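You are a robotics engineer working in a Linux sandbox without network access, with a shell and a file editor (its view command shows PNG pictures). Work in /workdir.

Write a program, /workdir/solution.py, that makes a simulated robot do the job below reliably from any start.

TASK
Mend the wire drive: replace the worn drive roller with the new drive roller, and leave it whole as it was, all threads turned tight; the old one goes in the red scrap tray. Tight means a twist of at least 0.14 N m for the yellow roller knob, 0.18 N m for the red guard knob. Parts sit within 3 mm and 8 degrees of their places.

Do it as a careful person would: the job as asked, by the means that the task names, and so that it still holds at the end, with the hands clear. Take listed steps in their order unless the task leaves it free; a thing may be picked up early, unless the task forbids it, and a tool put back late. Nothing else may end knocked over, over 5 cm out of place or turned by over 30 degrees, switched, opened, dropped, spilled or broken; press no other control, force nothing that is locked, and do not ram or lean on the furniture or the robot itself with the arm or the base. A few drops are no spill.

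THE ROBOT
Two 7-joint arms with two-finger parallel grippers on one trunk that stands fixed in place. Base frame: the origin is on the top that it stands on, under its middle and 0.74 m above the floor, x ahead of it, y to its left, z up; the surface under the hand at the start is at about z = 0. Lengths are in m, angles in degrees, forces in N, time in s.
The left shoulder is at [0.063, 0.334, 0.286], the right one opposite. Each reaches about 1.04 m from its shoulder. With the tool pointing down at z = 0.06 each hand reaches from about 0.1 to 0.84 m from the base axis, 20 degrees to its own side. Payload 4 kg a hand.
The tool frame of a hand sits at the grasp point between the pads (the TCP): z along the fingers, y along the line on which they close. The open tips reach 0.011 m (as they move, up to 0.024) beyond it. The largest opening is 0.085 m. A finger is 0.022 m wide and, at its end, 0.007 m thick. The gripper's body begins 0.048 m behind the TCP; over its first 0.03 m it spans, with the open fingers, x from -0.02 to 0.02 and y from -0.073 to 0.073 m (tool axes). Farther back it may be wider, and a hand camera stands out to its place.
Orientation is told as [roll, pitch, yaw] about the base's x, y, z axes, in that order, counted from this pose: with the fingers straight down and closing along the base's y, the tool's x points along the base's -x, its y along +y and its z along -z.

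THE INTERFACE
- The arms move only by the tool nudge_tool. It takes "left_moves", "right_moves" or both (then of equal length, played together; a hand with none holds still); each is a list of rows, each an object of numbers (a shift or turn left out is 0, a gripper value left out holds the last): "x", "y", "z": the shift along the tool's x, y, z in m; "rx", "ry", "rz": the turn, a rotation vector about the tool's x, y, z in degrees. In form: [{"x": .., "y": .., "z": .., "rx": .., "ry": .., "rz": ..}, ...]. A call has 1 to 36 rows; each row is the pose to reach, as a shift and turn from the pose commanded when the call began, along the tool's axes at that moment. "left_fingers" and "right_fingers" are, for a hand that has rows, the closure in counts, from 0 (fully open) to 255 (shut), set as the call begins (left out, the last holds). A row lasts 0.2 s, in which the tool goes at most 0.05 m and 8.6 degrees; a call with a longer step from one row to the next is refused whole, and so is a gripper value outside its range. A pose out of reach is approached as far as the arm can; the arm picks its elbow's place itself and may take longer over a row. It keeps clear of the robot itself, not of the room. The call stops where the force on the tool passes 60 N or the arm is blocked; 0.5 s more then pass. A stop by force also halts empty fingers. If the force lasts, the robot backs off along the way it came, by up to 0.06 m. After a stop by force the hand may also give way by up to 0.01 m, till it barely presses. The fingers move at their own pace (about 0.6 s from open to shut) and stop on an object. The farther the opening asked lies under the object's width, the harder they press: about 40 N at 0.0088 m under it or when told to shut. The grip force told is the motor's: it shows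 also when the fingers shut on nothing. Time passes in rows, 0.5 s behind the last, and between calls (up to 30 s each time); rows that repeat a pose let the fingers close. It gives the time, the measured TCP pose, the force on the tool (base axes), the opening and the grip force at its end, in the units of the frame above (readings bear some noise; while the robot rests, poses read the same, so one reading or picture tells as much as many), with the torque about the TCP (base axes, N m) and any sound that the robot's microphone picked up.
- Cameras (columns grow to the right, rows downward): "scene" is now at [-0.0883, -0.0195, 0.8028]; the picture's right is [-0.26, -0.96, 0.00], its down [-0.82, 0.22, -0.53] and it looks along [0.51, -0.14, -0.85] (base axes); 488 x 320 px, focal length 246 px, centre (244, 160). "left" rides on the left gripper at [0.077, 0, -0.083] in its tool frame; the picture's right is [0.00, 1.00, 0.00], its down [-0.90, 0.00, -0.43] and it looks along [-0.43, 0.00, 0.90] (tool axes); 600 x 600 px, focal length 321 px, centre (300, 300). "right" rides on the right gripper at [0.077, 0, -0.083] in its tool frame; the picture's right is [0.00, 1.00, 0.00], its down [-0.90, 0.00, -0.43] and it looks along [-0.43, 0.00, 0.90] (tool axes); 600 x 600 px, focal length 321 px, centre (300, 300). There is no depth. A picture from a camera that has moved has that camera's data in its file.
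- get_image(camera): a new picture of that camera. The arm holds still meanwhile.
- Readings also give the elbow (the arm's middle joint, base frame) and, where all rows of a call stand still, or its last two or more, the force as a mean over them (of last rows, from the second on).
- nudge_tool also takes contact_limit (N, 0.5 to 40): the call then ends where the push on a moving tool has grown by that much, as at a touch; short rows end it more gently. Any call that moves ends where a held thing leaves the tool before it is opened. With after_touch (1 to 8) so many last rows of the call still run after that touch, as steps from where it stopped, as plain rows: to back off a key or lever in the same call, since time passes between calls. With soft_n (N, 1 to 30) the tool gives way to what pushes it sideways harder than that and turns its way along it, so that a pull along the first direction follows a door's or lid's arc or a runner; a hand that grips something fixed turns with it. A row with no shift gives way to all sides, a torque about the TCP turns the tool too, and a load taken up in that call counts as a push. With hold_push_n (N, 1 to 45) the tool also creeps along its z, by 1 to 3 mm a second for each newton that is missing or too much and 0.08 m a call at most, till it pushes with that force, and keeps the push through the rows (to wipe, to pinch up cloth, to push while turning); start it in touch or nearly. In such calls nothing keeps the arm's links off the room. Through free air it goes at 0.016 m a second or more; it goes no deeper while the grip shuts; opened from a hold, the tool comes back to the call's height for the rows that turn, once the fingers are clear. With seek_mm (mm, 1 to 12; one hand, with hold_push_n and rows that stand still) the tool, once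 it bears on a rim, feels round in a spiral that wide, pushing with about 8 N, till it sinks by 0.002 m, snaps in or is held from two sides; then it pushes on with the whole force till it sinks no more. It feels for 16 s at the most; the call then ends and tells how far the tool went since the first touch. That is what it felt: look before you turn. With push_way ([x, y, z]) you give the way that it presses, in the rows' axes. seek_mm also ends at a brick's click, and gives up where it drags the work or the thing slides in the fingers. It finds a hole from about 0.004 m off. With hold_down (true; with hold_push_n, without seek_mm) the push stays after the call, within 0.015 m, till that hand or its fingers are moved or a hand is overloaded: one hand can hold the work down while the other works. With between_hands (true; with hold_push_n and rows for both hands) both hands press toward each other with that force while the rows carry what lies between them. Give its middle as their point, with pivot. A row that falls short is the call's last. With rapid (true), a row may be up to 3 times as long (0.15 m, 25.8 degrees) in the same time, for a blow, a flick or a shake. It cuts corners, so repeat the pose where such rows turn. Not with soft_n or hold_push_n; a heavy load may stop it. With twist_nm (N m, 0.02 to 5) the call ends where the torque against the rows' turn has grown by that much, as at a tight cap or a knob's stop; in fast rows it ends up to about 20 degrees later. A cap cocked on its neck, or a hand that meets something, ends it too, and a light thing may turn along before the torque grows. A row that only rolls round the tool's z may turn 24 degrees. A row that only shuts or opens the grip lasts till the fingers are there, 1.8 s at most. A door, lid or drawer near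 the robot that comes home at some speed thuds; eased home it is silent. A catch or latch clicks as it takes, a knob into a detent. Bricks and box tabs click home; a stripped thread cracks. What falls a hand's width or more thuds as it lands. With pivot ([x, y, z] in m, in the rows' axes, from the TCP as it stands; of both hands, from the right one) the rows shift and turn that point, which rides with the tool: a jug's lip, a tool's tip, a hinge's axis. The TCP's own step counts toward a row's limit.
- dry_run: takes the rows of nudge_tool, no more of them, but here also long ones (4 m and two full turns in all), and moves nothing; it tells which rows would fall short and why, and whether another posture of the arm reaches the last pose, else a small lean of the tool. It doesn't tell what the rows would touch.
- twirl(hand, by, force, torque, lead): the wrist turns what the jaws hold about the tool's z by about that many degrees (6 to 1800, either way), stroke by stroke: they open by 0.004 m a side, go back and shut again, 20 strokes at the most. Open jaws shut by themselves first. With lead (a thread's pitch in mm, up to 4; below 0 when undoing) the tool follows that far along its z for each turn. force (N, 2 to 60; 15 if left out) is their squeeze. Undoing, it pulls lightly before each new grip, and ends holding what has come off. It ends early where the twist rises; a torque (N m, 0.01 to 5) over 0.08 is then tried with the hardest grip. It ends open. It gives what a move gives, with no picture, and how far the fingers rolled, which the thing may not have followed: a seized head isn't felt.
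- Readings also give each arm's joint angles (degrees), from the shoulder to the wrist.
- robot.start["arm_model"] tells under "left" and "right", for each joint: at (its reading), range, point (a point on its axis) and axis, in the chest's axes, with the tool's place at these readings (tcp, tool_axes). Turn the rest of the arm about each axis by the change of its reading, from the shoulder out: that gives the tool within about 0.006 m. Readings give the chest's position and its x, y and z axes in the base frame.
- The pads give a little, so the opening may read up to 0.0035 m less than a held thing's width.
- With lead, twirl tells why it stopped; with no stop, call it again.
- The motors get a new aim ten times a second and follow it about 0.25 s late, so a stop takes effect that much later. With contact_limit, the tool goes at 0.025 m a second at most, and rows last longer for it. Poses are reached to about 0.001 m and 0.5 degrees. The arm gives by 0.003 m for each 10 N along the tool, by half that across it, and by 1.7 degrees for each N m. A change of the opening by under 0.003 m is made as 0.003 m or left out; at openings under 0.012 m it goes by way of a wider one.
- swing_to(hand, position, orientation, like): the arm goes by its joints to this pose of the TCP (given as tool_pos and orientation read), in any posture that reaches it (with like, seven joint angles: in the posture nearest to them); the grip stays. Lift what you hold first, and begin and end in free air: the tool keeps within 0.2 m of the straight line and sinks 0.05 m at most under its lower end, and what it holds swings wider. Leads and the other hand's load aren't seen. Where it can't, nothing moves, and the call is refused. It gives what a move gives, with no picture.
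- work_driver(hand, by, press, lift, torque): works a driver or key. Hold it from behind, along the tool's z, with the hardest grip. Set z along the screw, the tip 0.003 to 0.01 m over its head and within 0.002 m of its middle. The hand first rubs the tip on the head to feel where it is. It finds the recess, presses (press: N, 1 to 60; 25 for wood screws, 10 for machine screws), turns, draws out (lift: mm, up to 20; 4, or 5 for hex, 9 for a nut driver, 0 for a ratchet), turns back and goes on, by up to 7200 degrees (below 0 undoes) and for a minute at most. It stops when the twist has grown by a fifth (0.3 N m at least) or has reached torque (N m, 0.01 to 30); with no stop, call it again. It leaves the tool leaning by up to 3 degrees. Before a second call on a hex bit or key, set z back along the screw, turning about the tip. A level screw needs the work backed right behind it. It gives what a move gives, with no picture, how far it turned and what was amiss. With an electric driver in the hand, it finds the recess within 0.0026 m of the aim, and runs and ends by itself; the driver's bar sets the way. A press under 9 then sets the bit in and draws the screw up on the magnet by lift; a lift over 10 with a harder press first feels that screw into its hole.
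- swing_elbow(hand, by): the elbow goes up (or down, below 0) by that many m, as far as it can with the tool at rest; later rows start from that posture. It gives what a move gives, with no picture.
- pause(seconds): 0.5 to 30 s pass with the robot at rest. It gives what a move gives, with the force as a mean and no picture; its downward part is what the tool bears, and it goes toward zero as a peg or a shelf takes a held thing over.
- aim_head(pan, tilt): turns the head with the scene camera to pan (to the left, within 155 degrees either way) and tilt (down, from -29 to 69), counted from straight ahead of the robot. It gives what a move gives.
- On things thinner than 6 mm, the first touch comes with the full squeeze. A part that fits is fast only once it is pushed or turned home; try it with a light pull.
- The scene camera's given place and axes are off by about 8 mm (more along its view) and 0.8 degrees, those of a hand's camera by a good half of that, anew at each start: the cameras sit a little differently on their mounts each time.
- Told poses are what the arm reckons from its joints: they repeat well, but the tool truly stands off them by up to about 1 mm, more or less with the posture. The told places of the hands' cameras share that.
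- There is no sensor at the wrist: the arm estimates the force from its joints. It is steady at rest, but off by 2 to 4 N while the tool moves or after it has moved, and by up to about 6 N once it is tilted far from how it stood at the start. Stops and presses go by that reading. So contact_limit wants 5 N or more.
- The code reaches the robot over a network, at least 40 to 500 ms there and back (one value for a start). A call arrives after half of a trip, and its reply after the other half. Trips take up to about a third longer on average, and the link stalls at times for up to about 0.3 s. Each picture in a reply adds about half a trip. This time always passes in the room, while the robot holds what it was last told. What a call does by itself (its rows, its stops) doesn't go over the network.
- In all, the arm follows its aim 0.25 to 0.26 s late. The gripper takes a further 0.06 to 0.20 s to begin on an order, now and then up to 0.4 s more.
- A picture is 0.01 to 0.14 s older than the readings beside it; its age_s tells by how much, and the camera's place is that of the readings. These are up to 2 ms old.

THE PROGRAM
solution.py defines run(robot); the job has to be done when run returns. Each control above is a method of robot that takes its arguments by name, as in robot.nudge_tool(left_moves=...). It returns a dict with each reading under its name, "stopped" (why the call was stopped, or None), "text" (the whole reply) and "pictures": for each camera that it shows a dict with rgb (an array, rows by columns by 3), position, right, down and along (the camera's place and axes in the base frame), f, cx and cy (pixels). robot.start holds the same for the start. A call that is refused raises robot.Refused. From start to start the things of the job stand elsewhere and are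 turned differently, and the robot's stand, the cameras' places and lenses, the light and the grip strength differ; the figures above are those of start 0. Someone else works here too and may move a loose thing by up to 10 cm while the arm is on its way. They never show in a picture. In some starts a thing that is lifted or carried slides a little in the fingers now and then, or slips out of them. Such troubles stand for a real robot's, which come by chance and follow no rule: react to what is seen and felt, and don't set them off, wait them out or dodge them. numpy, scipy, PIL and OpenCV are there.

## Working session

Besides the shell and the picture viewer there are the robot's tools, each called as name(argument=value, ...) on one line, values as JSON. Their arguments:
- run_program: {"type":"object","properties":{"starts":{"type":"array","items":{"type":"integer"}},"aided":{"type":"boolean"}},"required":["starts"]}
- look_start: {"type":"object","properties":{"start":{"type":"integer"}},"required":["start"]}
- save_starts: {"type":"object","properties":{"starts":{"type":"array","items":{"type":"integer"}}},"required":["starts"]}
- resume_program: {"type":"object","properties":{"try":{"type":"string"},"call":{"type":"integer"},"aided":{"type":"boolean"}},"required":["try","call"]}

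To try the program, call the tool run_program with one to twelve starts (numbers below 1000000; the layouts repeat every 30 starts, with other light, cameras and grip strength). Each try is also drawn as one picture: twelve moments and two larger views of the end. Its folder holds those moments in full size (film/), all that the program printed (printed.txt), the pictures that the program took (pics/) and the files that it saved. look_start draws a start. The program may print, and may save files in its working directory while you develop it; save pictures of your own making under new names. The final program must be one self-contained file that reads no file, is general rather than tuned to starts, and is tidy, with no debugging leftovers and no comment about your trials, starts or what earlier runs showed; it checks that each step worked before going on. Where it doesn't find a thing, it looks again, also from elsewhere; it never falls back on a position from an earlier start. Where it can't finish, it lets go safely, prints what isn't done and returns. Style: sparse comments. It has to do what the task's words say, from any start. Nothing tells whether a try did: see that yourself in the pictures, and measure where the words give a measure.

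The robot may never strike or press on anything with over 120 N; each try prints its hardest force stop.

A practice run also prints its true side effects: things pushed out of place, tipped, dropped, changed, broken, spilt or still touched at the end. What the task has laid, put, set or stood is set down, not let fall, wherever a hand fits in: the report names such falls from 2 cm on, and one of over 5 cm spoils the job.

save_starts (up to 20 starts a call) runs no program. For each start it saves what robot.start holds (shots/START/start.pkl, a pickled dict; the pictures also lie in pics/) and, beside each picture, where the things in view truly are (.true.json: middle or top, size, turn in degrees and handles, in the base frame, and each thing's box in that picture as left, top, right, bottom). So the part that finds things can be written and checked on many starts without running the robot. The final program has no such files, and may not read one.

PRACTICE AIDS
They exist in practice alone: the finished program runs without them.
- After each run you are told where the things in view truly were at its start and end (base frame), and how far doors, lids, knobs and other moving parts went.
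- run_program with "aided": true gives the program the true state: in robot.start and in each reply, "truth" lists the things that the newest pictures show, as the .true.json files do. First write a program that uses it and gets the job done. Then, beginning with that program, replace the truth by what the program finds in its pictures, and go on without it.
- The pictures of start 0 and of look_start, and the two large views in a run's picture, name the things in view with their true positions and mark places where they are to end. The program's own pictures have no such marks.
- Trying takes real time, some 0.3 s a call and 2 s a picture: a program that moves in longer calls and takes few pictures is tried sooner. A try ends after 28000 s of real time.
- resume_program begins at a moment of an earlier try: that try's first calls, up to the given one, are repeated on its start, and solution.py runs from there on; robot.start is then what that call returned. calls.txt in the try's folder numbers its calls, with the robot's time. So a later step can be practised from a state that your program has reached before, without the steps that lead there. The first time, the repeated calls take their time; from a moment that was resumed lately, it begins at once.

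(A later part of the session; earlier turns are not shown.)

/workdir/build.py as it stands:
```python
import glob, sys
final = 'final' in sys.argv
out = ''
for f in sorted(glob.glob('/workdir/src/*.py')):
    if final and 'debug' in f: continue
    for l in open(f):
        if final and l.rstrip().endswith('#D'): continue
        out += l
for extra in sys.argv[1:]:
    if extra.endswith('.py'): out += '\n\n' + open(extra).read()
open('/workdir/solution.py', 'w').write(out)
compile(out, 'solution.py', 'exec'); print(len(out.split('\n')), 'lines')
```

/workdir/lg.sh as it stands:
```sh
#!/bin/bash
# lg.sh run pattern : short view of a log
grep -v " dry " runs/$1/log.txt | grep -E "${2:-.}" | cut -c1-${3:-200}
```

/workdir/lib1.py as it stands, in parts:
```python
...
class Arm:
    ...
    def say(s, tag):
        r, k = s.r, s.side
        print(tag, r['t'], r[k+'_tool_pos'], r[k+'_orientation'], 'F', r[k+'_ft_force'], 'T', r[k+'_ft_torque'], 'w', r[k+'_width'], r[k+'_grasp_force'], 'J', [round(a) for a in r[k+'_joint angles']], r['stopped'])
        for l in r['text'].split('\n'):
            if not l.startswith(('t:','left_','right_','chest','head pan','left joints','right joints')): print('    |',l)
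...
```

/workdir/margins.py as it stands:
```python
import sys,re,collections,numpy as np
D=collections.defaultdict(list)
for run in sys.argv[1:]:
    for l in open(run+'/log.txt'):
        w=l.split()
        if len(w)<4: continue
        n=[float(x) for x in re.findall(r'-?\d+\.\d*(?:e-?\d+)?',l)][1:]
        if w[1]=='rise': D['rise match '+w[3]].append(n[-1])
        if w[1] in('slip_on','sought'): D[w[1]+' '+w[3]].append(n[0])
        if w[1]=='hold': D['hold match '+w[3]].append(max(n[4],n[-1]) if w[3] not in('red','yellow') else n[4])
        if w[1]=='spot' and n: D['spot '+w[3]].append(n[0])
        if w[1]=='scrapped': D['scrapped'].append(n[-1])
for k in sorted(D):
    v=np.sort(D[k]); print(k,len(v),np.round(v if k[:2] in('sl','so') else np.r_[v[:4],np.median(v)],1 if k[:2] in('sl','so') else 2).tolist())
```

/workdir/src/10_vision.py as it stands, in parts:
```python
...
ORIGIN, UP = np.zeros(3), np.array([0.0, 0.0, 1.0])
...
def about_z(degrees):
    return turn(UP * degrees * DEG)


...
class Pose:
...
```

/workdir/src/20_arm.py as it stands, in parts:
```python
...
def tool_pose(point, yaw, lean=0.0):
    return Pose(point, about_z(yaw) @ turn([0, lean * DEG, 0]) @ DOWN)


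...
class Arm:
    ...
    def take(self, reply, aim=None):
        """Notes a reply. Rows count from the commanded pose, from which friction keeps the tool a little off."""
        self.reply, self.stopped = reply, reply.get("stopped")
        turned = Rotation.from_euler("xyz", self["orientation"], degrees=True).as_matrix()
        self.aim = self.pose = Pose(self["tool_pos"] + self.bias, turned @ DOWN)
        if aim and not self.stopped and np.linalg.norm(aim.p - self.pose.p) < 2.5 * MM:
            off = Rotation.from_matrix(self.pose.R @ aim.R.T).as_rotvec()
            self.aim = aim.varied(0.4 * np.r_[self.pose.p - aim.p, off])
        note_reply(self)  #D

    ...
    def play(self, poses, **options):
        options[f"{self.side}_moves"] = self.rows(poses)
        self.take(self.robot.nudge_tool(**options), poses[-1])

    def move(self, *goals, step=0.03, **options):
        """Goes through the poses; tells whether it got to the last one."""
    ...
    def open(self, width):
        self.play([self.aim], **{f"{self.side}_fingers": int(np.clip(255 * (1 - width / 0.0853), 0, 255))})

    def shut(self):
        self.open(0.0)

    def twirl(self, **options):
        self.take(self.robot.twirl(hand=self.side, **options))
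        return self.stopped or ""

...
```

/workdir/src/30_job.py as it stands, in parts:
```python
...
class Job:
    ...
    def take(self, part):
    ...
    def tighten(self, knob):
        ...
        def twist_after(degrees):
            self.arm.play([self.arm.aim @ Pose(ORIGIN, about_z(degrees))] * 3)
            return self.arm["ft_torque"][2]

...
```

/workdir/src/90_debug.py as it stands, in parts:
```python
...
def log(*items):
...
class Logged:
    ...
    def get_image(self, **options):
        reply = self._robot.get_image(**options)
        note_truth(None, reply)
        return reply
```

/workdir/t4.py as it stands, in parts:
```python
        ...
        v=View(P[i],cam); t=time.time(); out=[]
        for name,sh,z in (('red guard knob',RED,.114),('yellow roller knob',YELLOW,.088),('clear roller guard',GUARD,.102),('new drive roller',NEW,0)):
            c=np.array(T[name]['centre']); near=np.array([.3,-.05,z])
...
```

View /workdir/view/a.png

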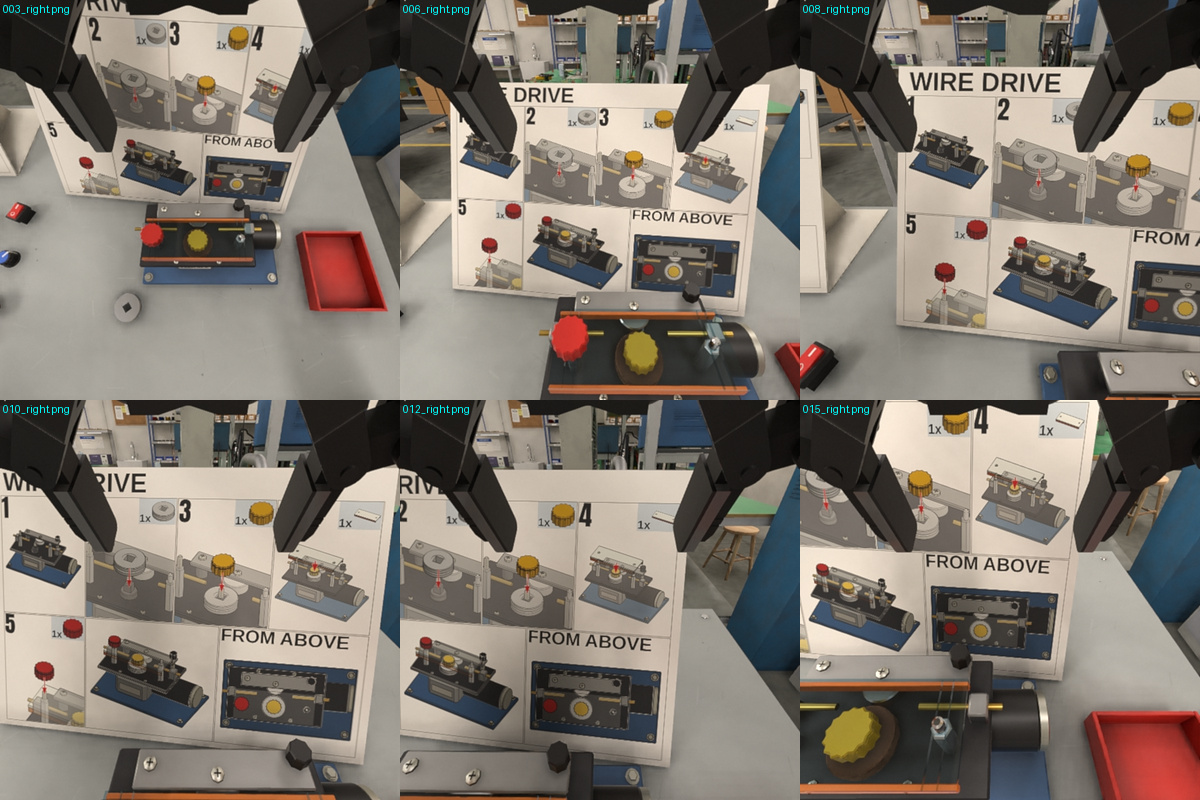

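```bash
cd /workdir; for r in runs/026_*; do echo $r; grep -h " tight the" $r/log.txt | cut -c1-230; done; grep -h -i -E "crack|thud|click|sound|heard" runs/026_*/log.txt | cut -c1-10,120-330 | head; python margins.py runs/026_* | cut -c1-200
```

```text
runs/026_start121
  888.8 tight the yellow knob 0.182 (0.000 -0.020 -0.140 0.030 0.100 0.060 0.090 0.210 0.330 0.410)
 1195.6 tight the red knob 0.148 (0.000 0.120 0.050 0.090 -0.170 -0.080 0.030 -0.080 -0.200 -0.170 -0.030 0.010 0.050 0.120 0.080 -0.010 0.090 0.140 0.140 0.150 0.110 0.100 0.270 0.170 0.260 0.210 0.250 0.240 0.270 0.290 0.290 0.2
runs/026_start125
  914.4 tight the yellow knob -0.003 (0.000 0.200 0.270 0.310)
 1213.8 tight the red knob -0.003 (0.000 0.030 0.010 0.080 0.080 0.070 0.060 0.030 0.000 0.250 -0.070 0.020 0.160 0.050 0.130 0.120 0.170 0.090 0.120 0.160 0.200 0.210 0.310 0.190 0.230 0.320)
runs/026_start129
  921.3 tight the yellow knob -0.110 (0.000 0.110 0.210 0.280 0.110 0.140 0.290)
 1194.5 tight the red knob -0.075 (0.000 0.100 0.400 0.200 0.080 0.220 0.080 0.080 0.020 0.020 0.100 0.120 0.030 0.120 0.260 0.200 0.240 0.180 0.320)
runs/026_start133
  891.0 tight the yellow knob -0.133 (0.000 0.210 0.210 0.210 0.310 0.540)
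 1169.2 tight the red knob -0.182 (0.000 0.070 -0.060 0.030 0.320 0.220 0.150 0.430)
runs/026_start137
  888.3 tight the yellow knob 0.135 (0.000 0.200 0.200 0.300 0.340)
 1226.1 tight the red knob 0.048 (0.000 0.300 0.320 0.210 0.240 0.200 0.260 0.090 0.130 -0.020 -0.060 0.230 0.330)
runs/026_start141
  916.4 tight the yellow knob -0.040 (0.000 0.250 0.260 0.260 0.270 0.430 0.390)
 1211.0 tight the red knob -0.095 (0.000 0.180 0.180 0.100 0.280 0.240 0.240 0.200 0.140 0.220 -0.010 0.080 0.100 0.240 0.240 0.160 0.340 0.380)
runs/026_start145
  840.2 tight the yellow knob -0.173 (0.000 0.230 0.240 0.370 0.320)
 1127.3 tight the red knob -0.158 (0.000 0.130 0.190 -0.000 0.230 0.100 -0.050 0.090 -0.110 0.050 -0.130 -0.010 -0.070 -0.160 -0.130 0.090 -0.140 -0.010 -0.060 0.010 -0.020 0.020 -0.020 -0.020 0.050 0.120 0.210 0.290 0.260 0.280 0
runs/026_start149
  904.2 tight the yellow knob -0.015 (0.000 0.200 0.280 0.220 0.190 0.420)
 1185.3 tight the red knob -0.040 (0.000 0.150 0.150 0.110 0.370 0.350)
  916.2   ard: thud | stopped in row 4 (right hand): the held thing left the tool; the commanded pose is now the measured one
hold match guard 42 [0.64, 0.67, 0.7, 0.75, 0.84]
hold match new 24 [0.7, 0.7, 0.77, 0.77, 0.82]
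hold match red 40 [0.59, 0.63, 0.69, 0.75, 0.85]
hold match worn 16 [0.72, 0.83, 0.83, 0.83, 0.85]
hold match yellow 40 [0.69, 0.73, 0.76, 0.76, 0.85]
rise match guard 17 [0.74, 0.77, 0.79, 0.8, 0.84]
rise match new 8 [0.71, 0.74, 0.75, 0.75, 0.75]
rise match red 73 [0.85, 0.86, 0.87, 0.87, 0.92]
rise match worn 8 [0.82, 0.84, 0.86, 0.88, 0.88]
rise match yellow 69 [0.77, 0.8, 0.82, 0.83, 0.9]
scrapped 8 [0.9, 0.91, 0.92, 0.92, 0.93]
slip_on guard 8 [-0.9, -0.7, -0.5, -0.5, -0.4, -0.4, -0.2, -0.0]
slip_on new 8 [-0.4, -0.1, -0.1, 0.0, 0.0, 0.1, 0.1, 0.2]
slip_on red 8 [-0.4, -0.2, -0.1, -0.1, 5.0, 5.0, 5.2, 5.3]
slip_on yellow 8 [-0.2, 0.1, 0.1, 0.2, 0.4, 5.0, 5.1, 6.0]
sought red 4 [-0.8, -0.6, -0.3, -0.3]
sought yellow 3 [-0.5, 0.1, 0.2]
spot Guard 35 [0.79, 0.8, 0.82, 0.84, 0.88]
spot Knob 66 [0.89, 0.91, 0.93, 0.94, 0.96]
spot Roller 41 [0.71, 0.72, 0.75, 0.75, 0.85]
```

```bash
cd /workdir; tail -52 runs/026_start125/calls.txt | cut -c1-110 | head -24; ./lg.sh 026_start125 "." 260 | awk '$1>1020 && $1<1180' | cut -c1-8,14-260; ./lg.sh 026_start125 "." 260 | awk '$1>1180' | cut -c1-8,14-100 | head -40
```

```text
250 985.7 s nudge_tool
251 987.1 s nudge_tool
252 988.4 s nudge_tool
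253 989.7 s nudge_tool
254 989.9 s get_image
255 991.3 s nudge_tool
256 1041.7 s twirl
257 1042.0 s get_image
258 1047.0 s nudge_tool
259 1048.5 s nudge_tool
260 1099.0 s twirl
261 1099.3 s get_image
262 1104.2 s nudge_tool
263 1105.8 s nudge_tool
264 1163.2 s twirl
265 1163.5 s get_image
266 1168.4 s nudge_tool
267 1169.8 s nudge_tool
268 1171.1 s nudge_tool
269 1172.5 s nudge_tool
270 1173.9 s nudge_tool
271 1175.3 s nudge_tool
272 1176.6 s nudge_tool
273 1178.0 s nudge_tool
 1041.7  [0.2749, -0.06, 0.1453] [0.5, -0.5, 179.8] F [0.7, -1.1, -0.6] Tz 0.0 w 0.0393 J (51 19 0 118 0 44 -51) fingers rolled: 720.0 | strokes: 5
 1041.7  67 ()
 1041.7 the red knob [-0.08 -0.02  3.38] -0.000 0.942
 1047.0  [0.275, -0.0603, 0.1449] [0.4, -0.2, -23.0] F [0.9, -0.4, -0.6] Tz -0.06 w 0.0393 J (21 23 -40 118 22 45 83) 
 1048.5  [0.2753, -0.0604, 0.1443] [0.1, -0.1, 0.1] F [0.6, -0.8, -0.1] Tz 0.07 w 0.0393 J (16 26 -47 118 26 47 102) 
 1099.0  [0.2744, -0.0601, 0.1423] [0.1, -0.1, 179.4] F [0.8, -0.6, -1.8] Tz -0.01 w 0.0393 J (48 19 -4 119 2 42 -54) fingers rolled: 720.0 | strokes: 5
 1099.0  68 ()
 1099.0 the red knob [-0.03  0.03  1.42] -0.000 0.940
 1104.2  [0.2749, -0.0603, 0.143] [0.2, 0.2, -23.5] F [-0.1, -0.3, -0.6] Tz 0.07 w 0.0393 J (17 25 -45 118 25 46 80) 
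 1105.8  [0.275, -0.0602, 0.1428] [0.3, 0.1, 0.0] F [1.0, 0.0, 0.4] Tz 0.0 w 0.0393 J (13 28 -52 118 29 48 98) 
 1163.2  [0.2753, -0.0603, 0.1409] [0.0, 0.3, -172.8] F [1.6, -0.9, -0.7] Tz -0.04 w 0.0393 J (45 19 -8 119 4 42 -48) fingers rolled: 682.0 | strokes: 6 | stopped: the twist at the wrist rose to the torque asked for
 1163.2  69 ()
 1163.2 the red knob [ 0.064  -0.0661 -0.4338] -0.000 0.942
 1168.4  [0.2753, -0.0603, 0.141] [0.2, -0.1, -15.6] F [0.9, -1.1, -0.8] Tz -0.09 w 0.0393 J (15 27 -49 118 28 47 84) 
 1169.8  [0.2749, -0.0598, 0.1418] [0.1, 0.0, 0.1] F [0.4, 0.0, -0.8] Tz -0.01 w 0.0393 J (12 28 -53 118 31 48 97) 
 1171.1  [0.2749, -0.06, 0.1418] [0.1, -0.1, -1.8] F [0.9, -1.1, -1.1] Tz -0.09 w 0.0393 J (12 28 -53 118 30 48 95) 
 1172.5  [0.2749, -0.0602, 0.1415] [0.1, 0.0, -4.0] F [1.6, -0.3, -1.8] Tz 0.0 w 0.0393 J (13 28 -52 118 30 48 93) 
 1173.9  [0.2749, -0.0602, 0.1414] [0.1, 0.0, -5.9] F [1.1, -1.2, -0.6] Tz 0.06 w 0.0393 J (13 28 -52 118 30 48 92) 
 1175.3  [0.2749, -0.0603, 0.1414] [0.1, 0.0, -7.9] F [0.4, -0.7, -1.4] Tz 0.01 w 0.0393 J (14 28 -51 118 29 48 90) 
 1176.6  [0.275, -0.0603, 0.1423] [0.0, 0.0, -9.7] F [0.8, -0.5, -2.2] Tz -0.08 w 0.0393 J (14 27 -51 118 29 48 89) 
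 1178.0  [0.275, -0.0602, 0.1423] [0.1, 0.0, -9.7] F [1.4, 1.5, -2.1] Tz 0.07 w 0.0268 J (14 27 -51 118 29 47 89) 
 1179.4  [0.275, -0.0601, 0.1422] [0.1, 0.0, -10.8] F [0.7, -0.7, -0.7] Tz 0.03 w 0.0268 J (14 27 -50 118 29 47 88) 
 1180.8  [0.2749, -0.0602, 0.1422] [0.1, 0.0, -12.0] F [0.3, -2.7, -0.2] Tz 0.01 w 0.0268 J (14
 1182.1  [0.2749, -0.0601, 0.1422] [0.1, 0.0, -13.5] F [2.0, 0.7, -0.5] Tz 0.08 w 0.0268 J (14 
 1183.5  [0.2749, -0.0601, 0.1421] [0.1, 0.1, -14.4] F [0.8, -1.0, -0.5] Tz 0.08 w 0.0268 J (14
 1184.8  [0.2748, -0.0601, 0.1421] [0.1, 0.1, -16.0] F [2.1, 0.7, -0.9] Tz 0.07 w 0.0268 J (15 
 1186.2  [0.2748, -0.0601, 0.1421] [0.1, 0.1, -17.0] F [2.0, -0.4, -1.6] Tz 0.06 w 0.0268 J (15
 1187.6  [0.2747, -0.0601, 0.1421] [0.1, 0.1, -18.5] F [1.0, -1.5, -1.1] Tz 0.03 w 0.0268 J (15
 1189.0  [0.2747, -0.0601, 0.1421] [0.1, 0.2, -19.5] F [1.1, -0.4, -0.8] Tz 0.0 w 0.0268 J (15 
 1190.3  [0.2748, -0.0601, 0.1421] [0.1, 0.2, -21.1] F [1.4, -0.3, -0.2] Tz 0.25 w 0.0264 J (16
 1191.8  [0.2748, -0.0601, 0.1421] [0.1, 0.2, -22.3] F [0.5, -1.9, -0.6] Tz -0.07 w 0.0264 J (1
 1193.2  [0.2748, -0.0601, 0.1421] [0.1, 0.2, -23.3] F [2.4, -0.4, 0.0] Tz 0.02 w 0.0264 J (16 
 1194.6  [0.2747, -0.0601, 0.1421] [0.1, 0.2, -24.6] F [1.6, 0.0, -0.4] Tz 0.16 w 0.0264 J (16 
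 1196.0  [0.2747, -0.06, 0.1421] [0.1, 0.3, -25.8] F [0.6, -2.6, -0.8] Tz 0.05 w 0.026 J (16 26
 1197.3  [0.2746, -0.06, 0.1421] [0.1, 0.3, -27.1] F [1.0, -0.8, -0.4] Tz 0.13 w 0.026 J (17 26
 1198.7  [0.2746, -0.06, 0.142] [0.1, 0.2, -28.2] F [1.4, -0.1, -0.8] Tz 0.12 w 0.026 J (17 26 
 1200.0  [0.2747, -0.06, 0.142] [0.1, 0.2, -29.5] F [-0.1, -2.2, 1.7] Tz 0.17 w 0.026 J (17 26 
 1201.4  [0.2747, -0.06, 0.142] [0.1, 0.2, -30.7] F [2.4, -0.1, -1.2] Tz 0.09 w 0.026 J (17 25 
 1202.8  [0.2747, -0.06, 0.142] [0.1, 0.2, -31.9] F [1.6, -1.3, 1.3] Tz 0.12 w 0.026 J (18 25 -
 1204.2  [0.2747, -0.0599, 0.142] [0.0, 0.2, -33.1] F [0.7, -2.0, 3.3] Tz 0.16 w 0.026 J (18 25
 1205.6  [0.2747, -0.0599, 0.142] [0.0, 0.2, -34.3] F [1.1, -1.3, 0.5] Tz 0.2 w 0.026 J (18 25 
 1207.0  [0.2747, -0.0599, 0.1419] [0.0, 0.2, -35.4] F [1.7, -1.3, 1.1] Tz 0.21 w 0.0264 J (18 
 1208.3  [0.2747, -0.0599, 0.1419] [-0.1, 0.2, -36.8] F [2.0, -0.6, -0.1] Tz 0.31 w 0.0264 J (1
 1209.7  [0.2747, -0.0599, 0.1419] [-0.1, 0.2, -37.9] F [1.8, -1.4, -0.8] Tz 0.19 w 0.0264 J (1
 1211.0  [0.2747, -0.0599, 0.1419] [-0.1, 0.2, -39.2] F [0.8, -0.5, -0.9] Tz 0.23 w 0.0264 J (1
 1212.4  [0.2747, -0.0599, 0.1418] [-0.1, 0.2, -40.4] F [1.6, -0.1, -0.8] Tz 0.32 w 0.0264 J (1
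 1213.8  [0.2747, -0.0599, 0.1418] [-0.1, 0.2, -41.1] F [1.5, -0.7, -0.9] Tz -0.11 w 0.0404 J (
 1213.8  the red knob -0.003 (0.000 0.030 0.010 0.080 0.080 0.070 0.060 0.030 0.000 0.250 -0.07
 1213.8  70 ()
 1213.8 the red knob [-0.3032 -0.1702 -0.4984] 0.000 0.927
 1216.6  [0.2745, -0.0599, 0.2798] [-0.1, 0.2, -41.1] F [0.2, -0.6, -0.6] Tz -0.13 w 0.0404 J (
```

```bash
cd /workdir; cat > x_tight.py <<'E'
def run(robot):
    arm = Arm(robot, "right")
    def yaw():
        r = robot.get_image(camera="right")
        t = next(t for t in r["truth"] if "red guard knob" in t["name"])
        return t["yaw"], t["centre"][2]
    def tz(n=8):
        v = []
        for _ in range(n):
            arm.take(robot.pause(seconds=0.5), arm.aim); v.append(arm["ft_torque"][2])
        return np.mean(v), np.std(v)
    log("T start", yaw())
    log("T twirl", arm.twirl(by=720, force=35, lead=1.0, torque=0.2), yaw())
    arm.move(tool_pose(arm.pose.p + [0, 0, 0.001], 0))
    arm.play([arm.aim] * 3); log("T text", repr(arm.reply["text"]), list(arm.reply))
    arm.take(robot.pause(seconds=2)); log("T text", repr(arm.reply["text"]))
    def steps(n, deg, name, pics=True):
        for k in range(n):
            arm.play([arm.aim @ Pose(ORIGIN, about_z(deg))] * 3)
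            a = arm["ft_torque"][2]
            log("T", name, arm["orientation"][2], a, tz(), arm["width"] * 1e3, arm["grasp_force"], yaw() if pics else "")
    steps(4, 2.0, "free", False)
    arm.shut()
    steps(24, 2.0, "on")
    steps(20, -2.0, "off")
    arm.open(0.04)
E
python build.py x_tight.py
```

```text
1267 lines
```

resume_program(try="026_start125", call=263, aided=true)

```text
start 125: the program ran to its end; ended at 1751 s after 485 calls; force stops 0; side effects: none; picture: runs/027_start125/film.png
truly, at the start (base frame, m): new drive roller middle [0.198, -0.027, 0.006], turned 173.0 degrees; clear roller guard middle [0.275, -0.115, 0.108], turned -90.0 degrees; yellow roller knob middle [0.275, -0.115, 0.097], turned -90.0 degrees; red guard knob middle [0.275, -0.06, 0.122], turned -90.0 degrees; worn drive roller middle [0.275, -0.115, 0.082], turned -90.0 degrees; red scrap tray top [0.25, -0.34, 0.004], turned -90.0 degrees; drive leaflet middle [0.478, -0.216, 0.133], turned -89.0 degrees; red scrap tray middle [0.25, -0.34, 0.015], turned -90.0 degrees; mains rocker middle [0.345, 0.205, 0.017], turned -110.0 degrees
truly, at the end (base frame, m): new drive roller middle [0.275, -0.115, 0.082], turned -179.0 degrees; clear roller guard middle [0.275, -0.115, 0.108], turned -90.0 degrees; yellow roller knob middle [0.275, -0.115, 0.097], turned -14.0 degrees; red guard knob middle [0.275, -0.06, 0.123], turned 89.0 degrees; worn drive roller middle [0.263, -0.339, 0.01], turned -96.0 degrees; red scrap tray top [0.251, -0.34, 0.004], turned -90.0 degrees; drive leaflet middle [0.478, -0.216, 0.133], turned -89.0 degrees; blue pointer knob middle [0.267, 0.205, 0.011], turned -130.0 degrees; mains rocker middle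 [0.345, 0.205, 0.017], turned -110.0 degrees; red cable socket middle [0.19, 0.205, 0.017], turned -90.0 degrees; red scrap tray middle [0.251, -0.34, 0.015], turned -90.0 degrees; panel leaflet middle [0.529, 0.465, 0.133], turned -90.0 degrees; green lamp lens middle [0.275, 0.28, 0.019], turned -90.0 degrees; yellow lamp lens middle [0.32, 0.28, 0.019], turned -90.0 degrees
```

```bash
cd /workdir; grep " T " runs/027_start125/log.txt | cut -c9-1100
```

```text
T start (74.000 0.124)
T twirl the twist at the wrist rose to the torque asked for (82.000 0.123)
T text "t: 1171.5\nleft_tool_pos: [0.3804, 0.4499, 0.3998]\nleft_orientation: [0.0, 0.0, 0.1]\nleft_ft_force: [-0.9, 1.3, 0.3]\nleft_mean force: [-0.94, 1.38, 0.28]\nleft_ft_torque: [-0.24, 0.06, 0.09]\nleft_width: 0.0852\nleft_grasp_force: 0.1\nleft_joint angles: [-80.3, 29.5, -98.4, 84.1, 29.6, 99.3, 165.9]\nleft_elbow: [0.0821, 0.531, 0.6548]\nright_tool_pos: [0.2746, -0.0602, 0.1417]\nright_orientation: [0.1, -0.1, -0.2]\nright_ft_force: [1.1, 0.0, -0.5]\nright_mean force: [1.12, -0.01, -0.59]\nright_ft_torque: [-0.01, 0.23, -0.05]\nright_width: 0.0393\nright_grasp_force: 0.2\nright_joint angles: [12.2, 28.4, -53.2, 118.2, 30.8, 48.0, 96.3]\nright_elbow: [0.2531, -0.2959, 0.658]\nright joints allow a turn about the tool's z of: [360.0, -130.0]\nchest position: [-0.0, -0.0001, 0.2858]\nchest axes: [[1.0, 0.0, 0.0], [0.0, 1.0, 0.0], [0.0, 0.0, 1.0]]\nhead pan, tilt: [-21.9, 64.5]" (stopped text t left_tool_pos left_orientation left_ft_force left_mean force left_ft_torque left_width left_grasp_force left_joint angles left_elbow right_tool_pos right_orientation right_ft_force
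T text 't: 1174.2\nleft_tool_pos: [0.3804, 0.4499, 0.3998]\nleft_orientation: [0.0, 0.0, 0.1]\nleft_ft_force: [-0.8, 1.5, 0.0]\nleft_mean force: [-0.91, 1.38, 0.27]\nleft_ft_torque: [-0.27, 0.07, 0.08]\nleft_width: 0.0852\nleft_grasp_force: 0.1\nleft_joint angles: [-80.3, 29.5, -98.4, 84.1, 29.6, 99.3, 165.9]\nleft_elbow: [0.0821, 0.531, 0.6548]\nright_tool_pos: [0.2746, -0.0602, 0.1417]\nright_orientation: [0.1, -0.1, -0.2]\nright_ft_force: [1.2, 0.0, -0.6]\nright_mean force: [1.12, -0.03, -0.59]\nright_ft_torque: [-0.02, 0.23, -0.03]\nright_width: 0.0393\nright_grasp_force: 0.0\nright_joint angles: [12.2, 28.4, -53.2, 118.2, 30.8, 48.0, 96.3]\nright_elbow: [0.2531, -0.2959, 0.658]\nchest position: [-0.0, -0.0001, 0.2858]\nchest axes: [[1.0, 0.0, 0.0], [0.0, 1.0, 0.0], [0.0, 0.0, 1.0]]\nhead pan, tilt: [-21.9, 64.5]'
T free -1.900 -0.050 (-0.071 0.008) 39.300 0.000 
T free -3.800 -0.030 (-0.028 0.015) 39.300 0.100 
T free -5.800 0.050 (0.040 0.015) 39.300 0.000 
T free -8.100 -0.020 (-0.024 0.012) 39.300 0.000 
T on -9.900 0.290 (0.030 0.034) 26.800 31.900 (80.000 0.123)
T on -11.800 0.100 (-0.036 0.086) 26.800 32.300 (79.000 0.123)
T on -13.600 0.090 (-0.065 0.071) 26.800 32.000 (79.000 0.123)
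T on -15.800 0.090 (-0.001 0.090) 26.800 31.500 (79.000 0.123)
T on -17.500 0.210 (0.054 0.093) 26.800 32.100 (79.000 0.123)
T on -19.700 0.080 (-0.158 0.063) 26.400 32.200 (80.000 0.123)
T on -22.100 0.050 (-0.139 0.089) 26.400 31.800 (80.000 0.123)
T on -23.700 0.240 (-0.039 0.064) 26.000 32.000 (80.000 0.123)
T on -25.600 0.220 (0.070 0.059) 26.000 31.900 (79.000 0.123)
T on -27.700 0.240 (0.070 0.057) 26.000 31.400 (78.000 0.123)
T on -29.600 0.300 (0.094 0.049) 26.000 31.100 (76.000 0.123)
T on -31.700 0.240 (-0.016 0.034) 26.000 32.400 (74.000 0.123)
T on -33.600 0.350 (0.139 0.027) 26.000 31.900 (73.000 0.123)
T on -35.600 0.320 (0.182 0.035) 26.400 31.800 (71.000 0.123)
T on -37.300 0.370 (0.239 0.061) 26.400 31.700 (69.000 0.123)
T on -39.200 0.360 (0.159 0.060) 26.400 32.200 (68.000 0.123)
T on -41.300 0.330 (0.130 0.071) 26.400 31.500 (66.000 0.123)
T on -43.200 0.230 (0.084 0.029) 26.400 31.700 (64.000 0.123)
T on -45.500 0.400 (0.153 0.020) 26.400 32.200 (62.000 0.123)
T on -47.300 0.270 (0.074 0.020) 26.400 31.900 (61.000 0.123)
T on -49.200 0.250 (0.054 0.014) 26.400 31.900 (60.000 0.123)
T on -51.100 0.340 (0.116 0.067) 26.400 31.800 (59.000 0.123)
T on -53.200 0.270 (0.015 0.037) 26.800 31.500 (59.000 0.123)
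T on -55.200 0.350 (0.088 0.022) 26.800 31.900 (59.000 0.123)
T off -54.100 -0.080 (-0.009 0.054) 26.800 31.600 (59.000 0.123)
T off -52.100 -0.160 (0.111 0.060) 26.400 31.400 (59.000 0.123)
T off -50.100 -0.010 (0.135 0.056) 26.400 32.200 (59.000 0.123)
T off -48.400 -0.260 (0.018 0.053) 26.400 31.900 (59.000 0.123)
T off -46.600 -0.290 (-0.091 0.039) 26.000 31.400 (59.000 0.123)
T off -44.500 -0.340 (-0.135 0.030) 26.000 31.700 (60.000 0.123)
T off -42.600 -0.180 (-0.103 0.038) 26.400 31.400 (61.000 0.123)
T off -40.400 -0.240 (-0.008 0.042) 26.400 31.800 (63.000 0.123)
T off -38.700 -0.220 (-0.104 0.052) 26.400 32.400 (65.000 0.123)
T off -36.500 -0.080 (0.054 0.065) 26.400 31.800 (67.000 0.123)
T off -34.400 -0.310 (-0.070 0.069) 26.400 31.500 (69.000 0.123)
T off -32.400 -0.160 (-0.011 0.051) 26.400 31.700 (71.000 0.123)
T off -30.400 -0.160 (-0.066 0.093) 26.000 31.200 (73.000 0.123)
T off -28.500 -0.310 (-0.101 0.054) 26.000 31.600 (75.000 0.123)
T off -26.500 -0.300 (-0.124 0.022) 26.000 31.800 (77.000 0.123)
T off -24.500 -0.150 (-0.068 0.039) 26.000 32.500 (79.000 0.123)
T off -22.200 -0.200 (0.073 0.123) 26.000 32.100 (82.000 0.123)
T off -20.100 -0.030 (-0.059 0.065) 26.000 31.700 (84.000 0.123)
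T off -18.200 -0.120 (-0.037 0.076) 26.000 32.000 (86.000 0.123)
T off -16.000 -0.070 (0.049 0.109) 26.000 32.100 (89.000 0.123)
```

```bash
cd /workdir; cat > x_tight.py <<'E'
def run(robot):
    arm = Arm(robot, "right")
    name = "red guard knob" if arm.pose.p[2] > 0.13 else "yellow roller knob"
    def yaw():
        r = robot.get_image(camera="right")
        t = next(t for t in r["truth"] if name in t["name"])
        return t["yaw"], t["centre"][2]
    def extra():
        return [l for l in arm.reply["text"].split("\n") if not l.startswith(("t:", "left_", "right_", "chest", "head pan", "left joints", "right joints"))]
    log("T start", yaw())
    for T in (0.1, 0.1, 0.15, 0.15, 0.2, 0.2, 0.25, 0.25, 0.3, 0.3, 0.35, 0.35, 0.4, 0.4, 0.5, 0.5, 0.7, 1.0):
        arm.twirl(by=720 if T == 0.1 else 90, force=35, lead=1.0, torque=T)
        log("T twirl", T, yaw(), arm["orientation"][2], arm["tool_pos"][2] * 1e3, extra())
        arm.move(tool_pose([*arm.pose.p[:2], 0.1415 if "red" in name else 0.1155], 0))
    arm.shut(); log("T grip", arm["grasp_force"])
    arm.open(0.04)
E
python build.py x_tight.py; grep -n twirl runs/026_start125/calls.txt | tr '\n' ';'
```

```text
1257 lines
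31:31 134.6 s twirl;35:35 201.7 s twirl;39:39 268.2 s twirl;43:43 287.2 s twirl;80:80 423.5 s twirl;84:84 490.7 s twirl;88:88 557.7 s twirl;92:92 576.6 s twirl;182:182 772.8 s twirl;186:186 829.8 s twirl;190:190 894.1 s twirl;256:256 1041.7 s twirl;260:260 1099.0 s twirl;264:264 1163.2 s twirl;
```

resume_program(try="026_start125", call=263, aided=true)

```text
start 125: the program ran to its end; ended at 1400 s after 58 calls; force stops 0; side effects: none; picture: runs/028_start125/film.png
truly, at the start (base frame, m): new drive roller middle [0.198, -0.027, 0.006], turned 173.0 degrees; clear roller guard middle [0.275, -0.115, 0.108], turned -90.0 degrees; yellow roller knob middle [0.275, -0.115, 0.097], turned -90.0 degrees; red guard knob middle [0.275, -0.06, 0.122], turned -90.0 degrees; worn drive roller middle [0.275, -0.115, 0.082], turned -90.0 degrees; red scrap tray top [0.25, -0.34, 0.004], turned -90.0 degrees; drive leaflet middle [0.478, -0.216, 0.133], turned -89.0 degrees; red scrap tray middle [0.25, -0.34, 0.015], turned -90.0 degrees; mains rocker middle [0.345, 0.205, 0.017], turned -110.0 degrees
truly, at the end (base frame, m): new drive roller middle [0.275, -0.115, 0.082], turned -179.0 degrees; clear roller guard middle [0.275, -0.114, 0.108], turned -90.0 degrees; yellow roller knob middle [0.275, -0.115, 0.097], turned -14.0 degrees; red guard knob middle [0.275, -0.06, 0.123], turned 58.0 degrees; worn drive roller middle [0.263, -0.339, 0.01], turned -96.0 degrees; red scrap tray top [0.251, -0.34, 0.004], turned -90.0 degrees; drive leaflet middle [0.478, -0.216, 0.133], turned -89.0 degrees; blue pointer knob middle [0.267, 0.205, 0.011], turned -130.0 degrees; mains rocker middle [0.345, 0.205, 0.017], turned -110.0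 degrees; red cable socket middle [0.19, 0.205, 0.017], turned -90.0 degrees; red scrap tray middle [0.251, -0.34, 0.015], turned -90.0 degrees; panel leaflet middle [0.529, 0.465, 0.133], turned -90.0 degrees; green lamp lens middle [0.275, 0.28, 0.019], turned -90.0 degrees; panel fuse middle [0.23, 0.28, 0.023], turned 180.0 degrees; yellow lamp lens middle [0.32, 0.28, 0.019], turned -90.0 degrees
```

```bash
cd /workdir; grep " T " runs/028_start125/log.txt | cut -c1-260
```

```text
 1105.8 T start (74.000 0.124)
 1163.4 T twirl 0.100 (88.000 0.123) -165.500 140.600 (fingers rolled: 682.0 strokes: 6 stopped: the twist at the wrist rose to the torque asked for)
 1181.7 T twirl 0.100 (86.000 0.123) -0.900 141.500 (fingers rolled: 1.0 strokes: 2 stopped: the twist at the wrist rose to the torque asked for)
 1194.9 T twirl 0.150 (80.000 0.123) -2.500 141.300 (fingers rolled: 1.0 strokes: 2 stopped: the twist at the wrist rose to the torque asked for)
 1208.3 T twirl 0.150 (76.000 0.123) 0.300 140.900 (fingers rolled: 1.0 strokes: 2 stopped: the twist at the wrist rose to the torque asked for)
 1221.8 T twirl 0.200 (75.000 0.123) -0.700 141.600 (fingers rolled: 0.0 strokes: 2 stopped: the twist at the wrist rose to the torque asked for)
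 1235.3 T twirl 0.200 (74.000 0.123) -0.800 141.500 (fingers rolled: 0.0 strokes: 2 stopped: the twist at the wrist rose to the torque asked for)
 1248.8 T twirl 0.250 (74.000 0.123) -1.000 141.100 (fingers rolled: 1.0 strokes: 2 stopped: the twist at the wrist rose to the torque asked for)
 1262.5 T twirl 0.250 (70.000 0.123) -4.500 141.900 (fingers rolled: 1.0 strokes: 2 stopped: the twist at the wrist rose to the torque asked for)
 1276.2 T twirl 0.300 (67.000 0.123) -6.500 141.800 (fingers rolled: 1.0 strokes: 2 stopped: the twist at the wrist rose to the torque asked for)
 1290.0 T twirl 0.300 (70.000 0.123) -5.100 141.700 (fingers rolled: 1.0 strokes: 2 stopped: the twist at the wrist rose to the torque asked for)
 1303.9 T twirl 0.350 (64.000 0.123) -10.400 141.600 (fingers rolled: 1.0 strokes: 2 stopped: the twist at the wrist rose to the torque asked for)
 1318.0 T twirl 0.350 (63.000 0.123) -12.300 141.600 (fingers rolled: 1.0 strokes: 2 stopped: the twist at the wrist rose to the torque asked for)
 1332.4 T twirl 0.400 (62.000 0.123) -13.900 141.500 (fingers rolled: 1.0 strokes: 2 stopped: the twist at the wrist rose to the torque asked for)
 1346.8 T twirl 0.400 (62.000 0.123) -14.800 141.500 (fingers rolled: 1.0 strokes: 2 stopped: the twist at the wrist rose to the torque asked for)
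 1357.0 T twirl 0.500 (60.000 0.123) -89.900 141.200 (fingers rolled: 90.0 strokes: 2)
 1369.3 T twirl 0.500 (60.000 0.123) -90.100 141.300 (fingers rolled: 90.0 strokes: 2)
 1381.4 T twirl 0.700 (59.000 0.123) -89.700 141.200 (fingers rolled: 90.0 strokes: 2)
 1393.5 T twirl 1.000 (58.000 0.123) -90.400 141.300 (fingers rolled: 90.0 strokes: 2)
 1398.7 T grip 31.500
```

```bash
cd /workdir; cat > solution.py <<'E'
def run(robot):
    robot.nudge_tool(right_moves=[{}], right_fingers=255)
    r = robot.nudge_tool(right_moves=[{}] * 3)
    open("log.txt", "w").write(str(r["right_grasp_force"]))
E
```

```text
(no output)
```

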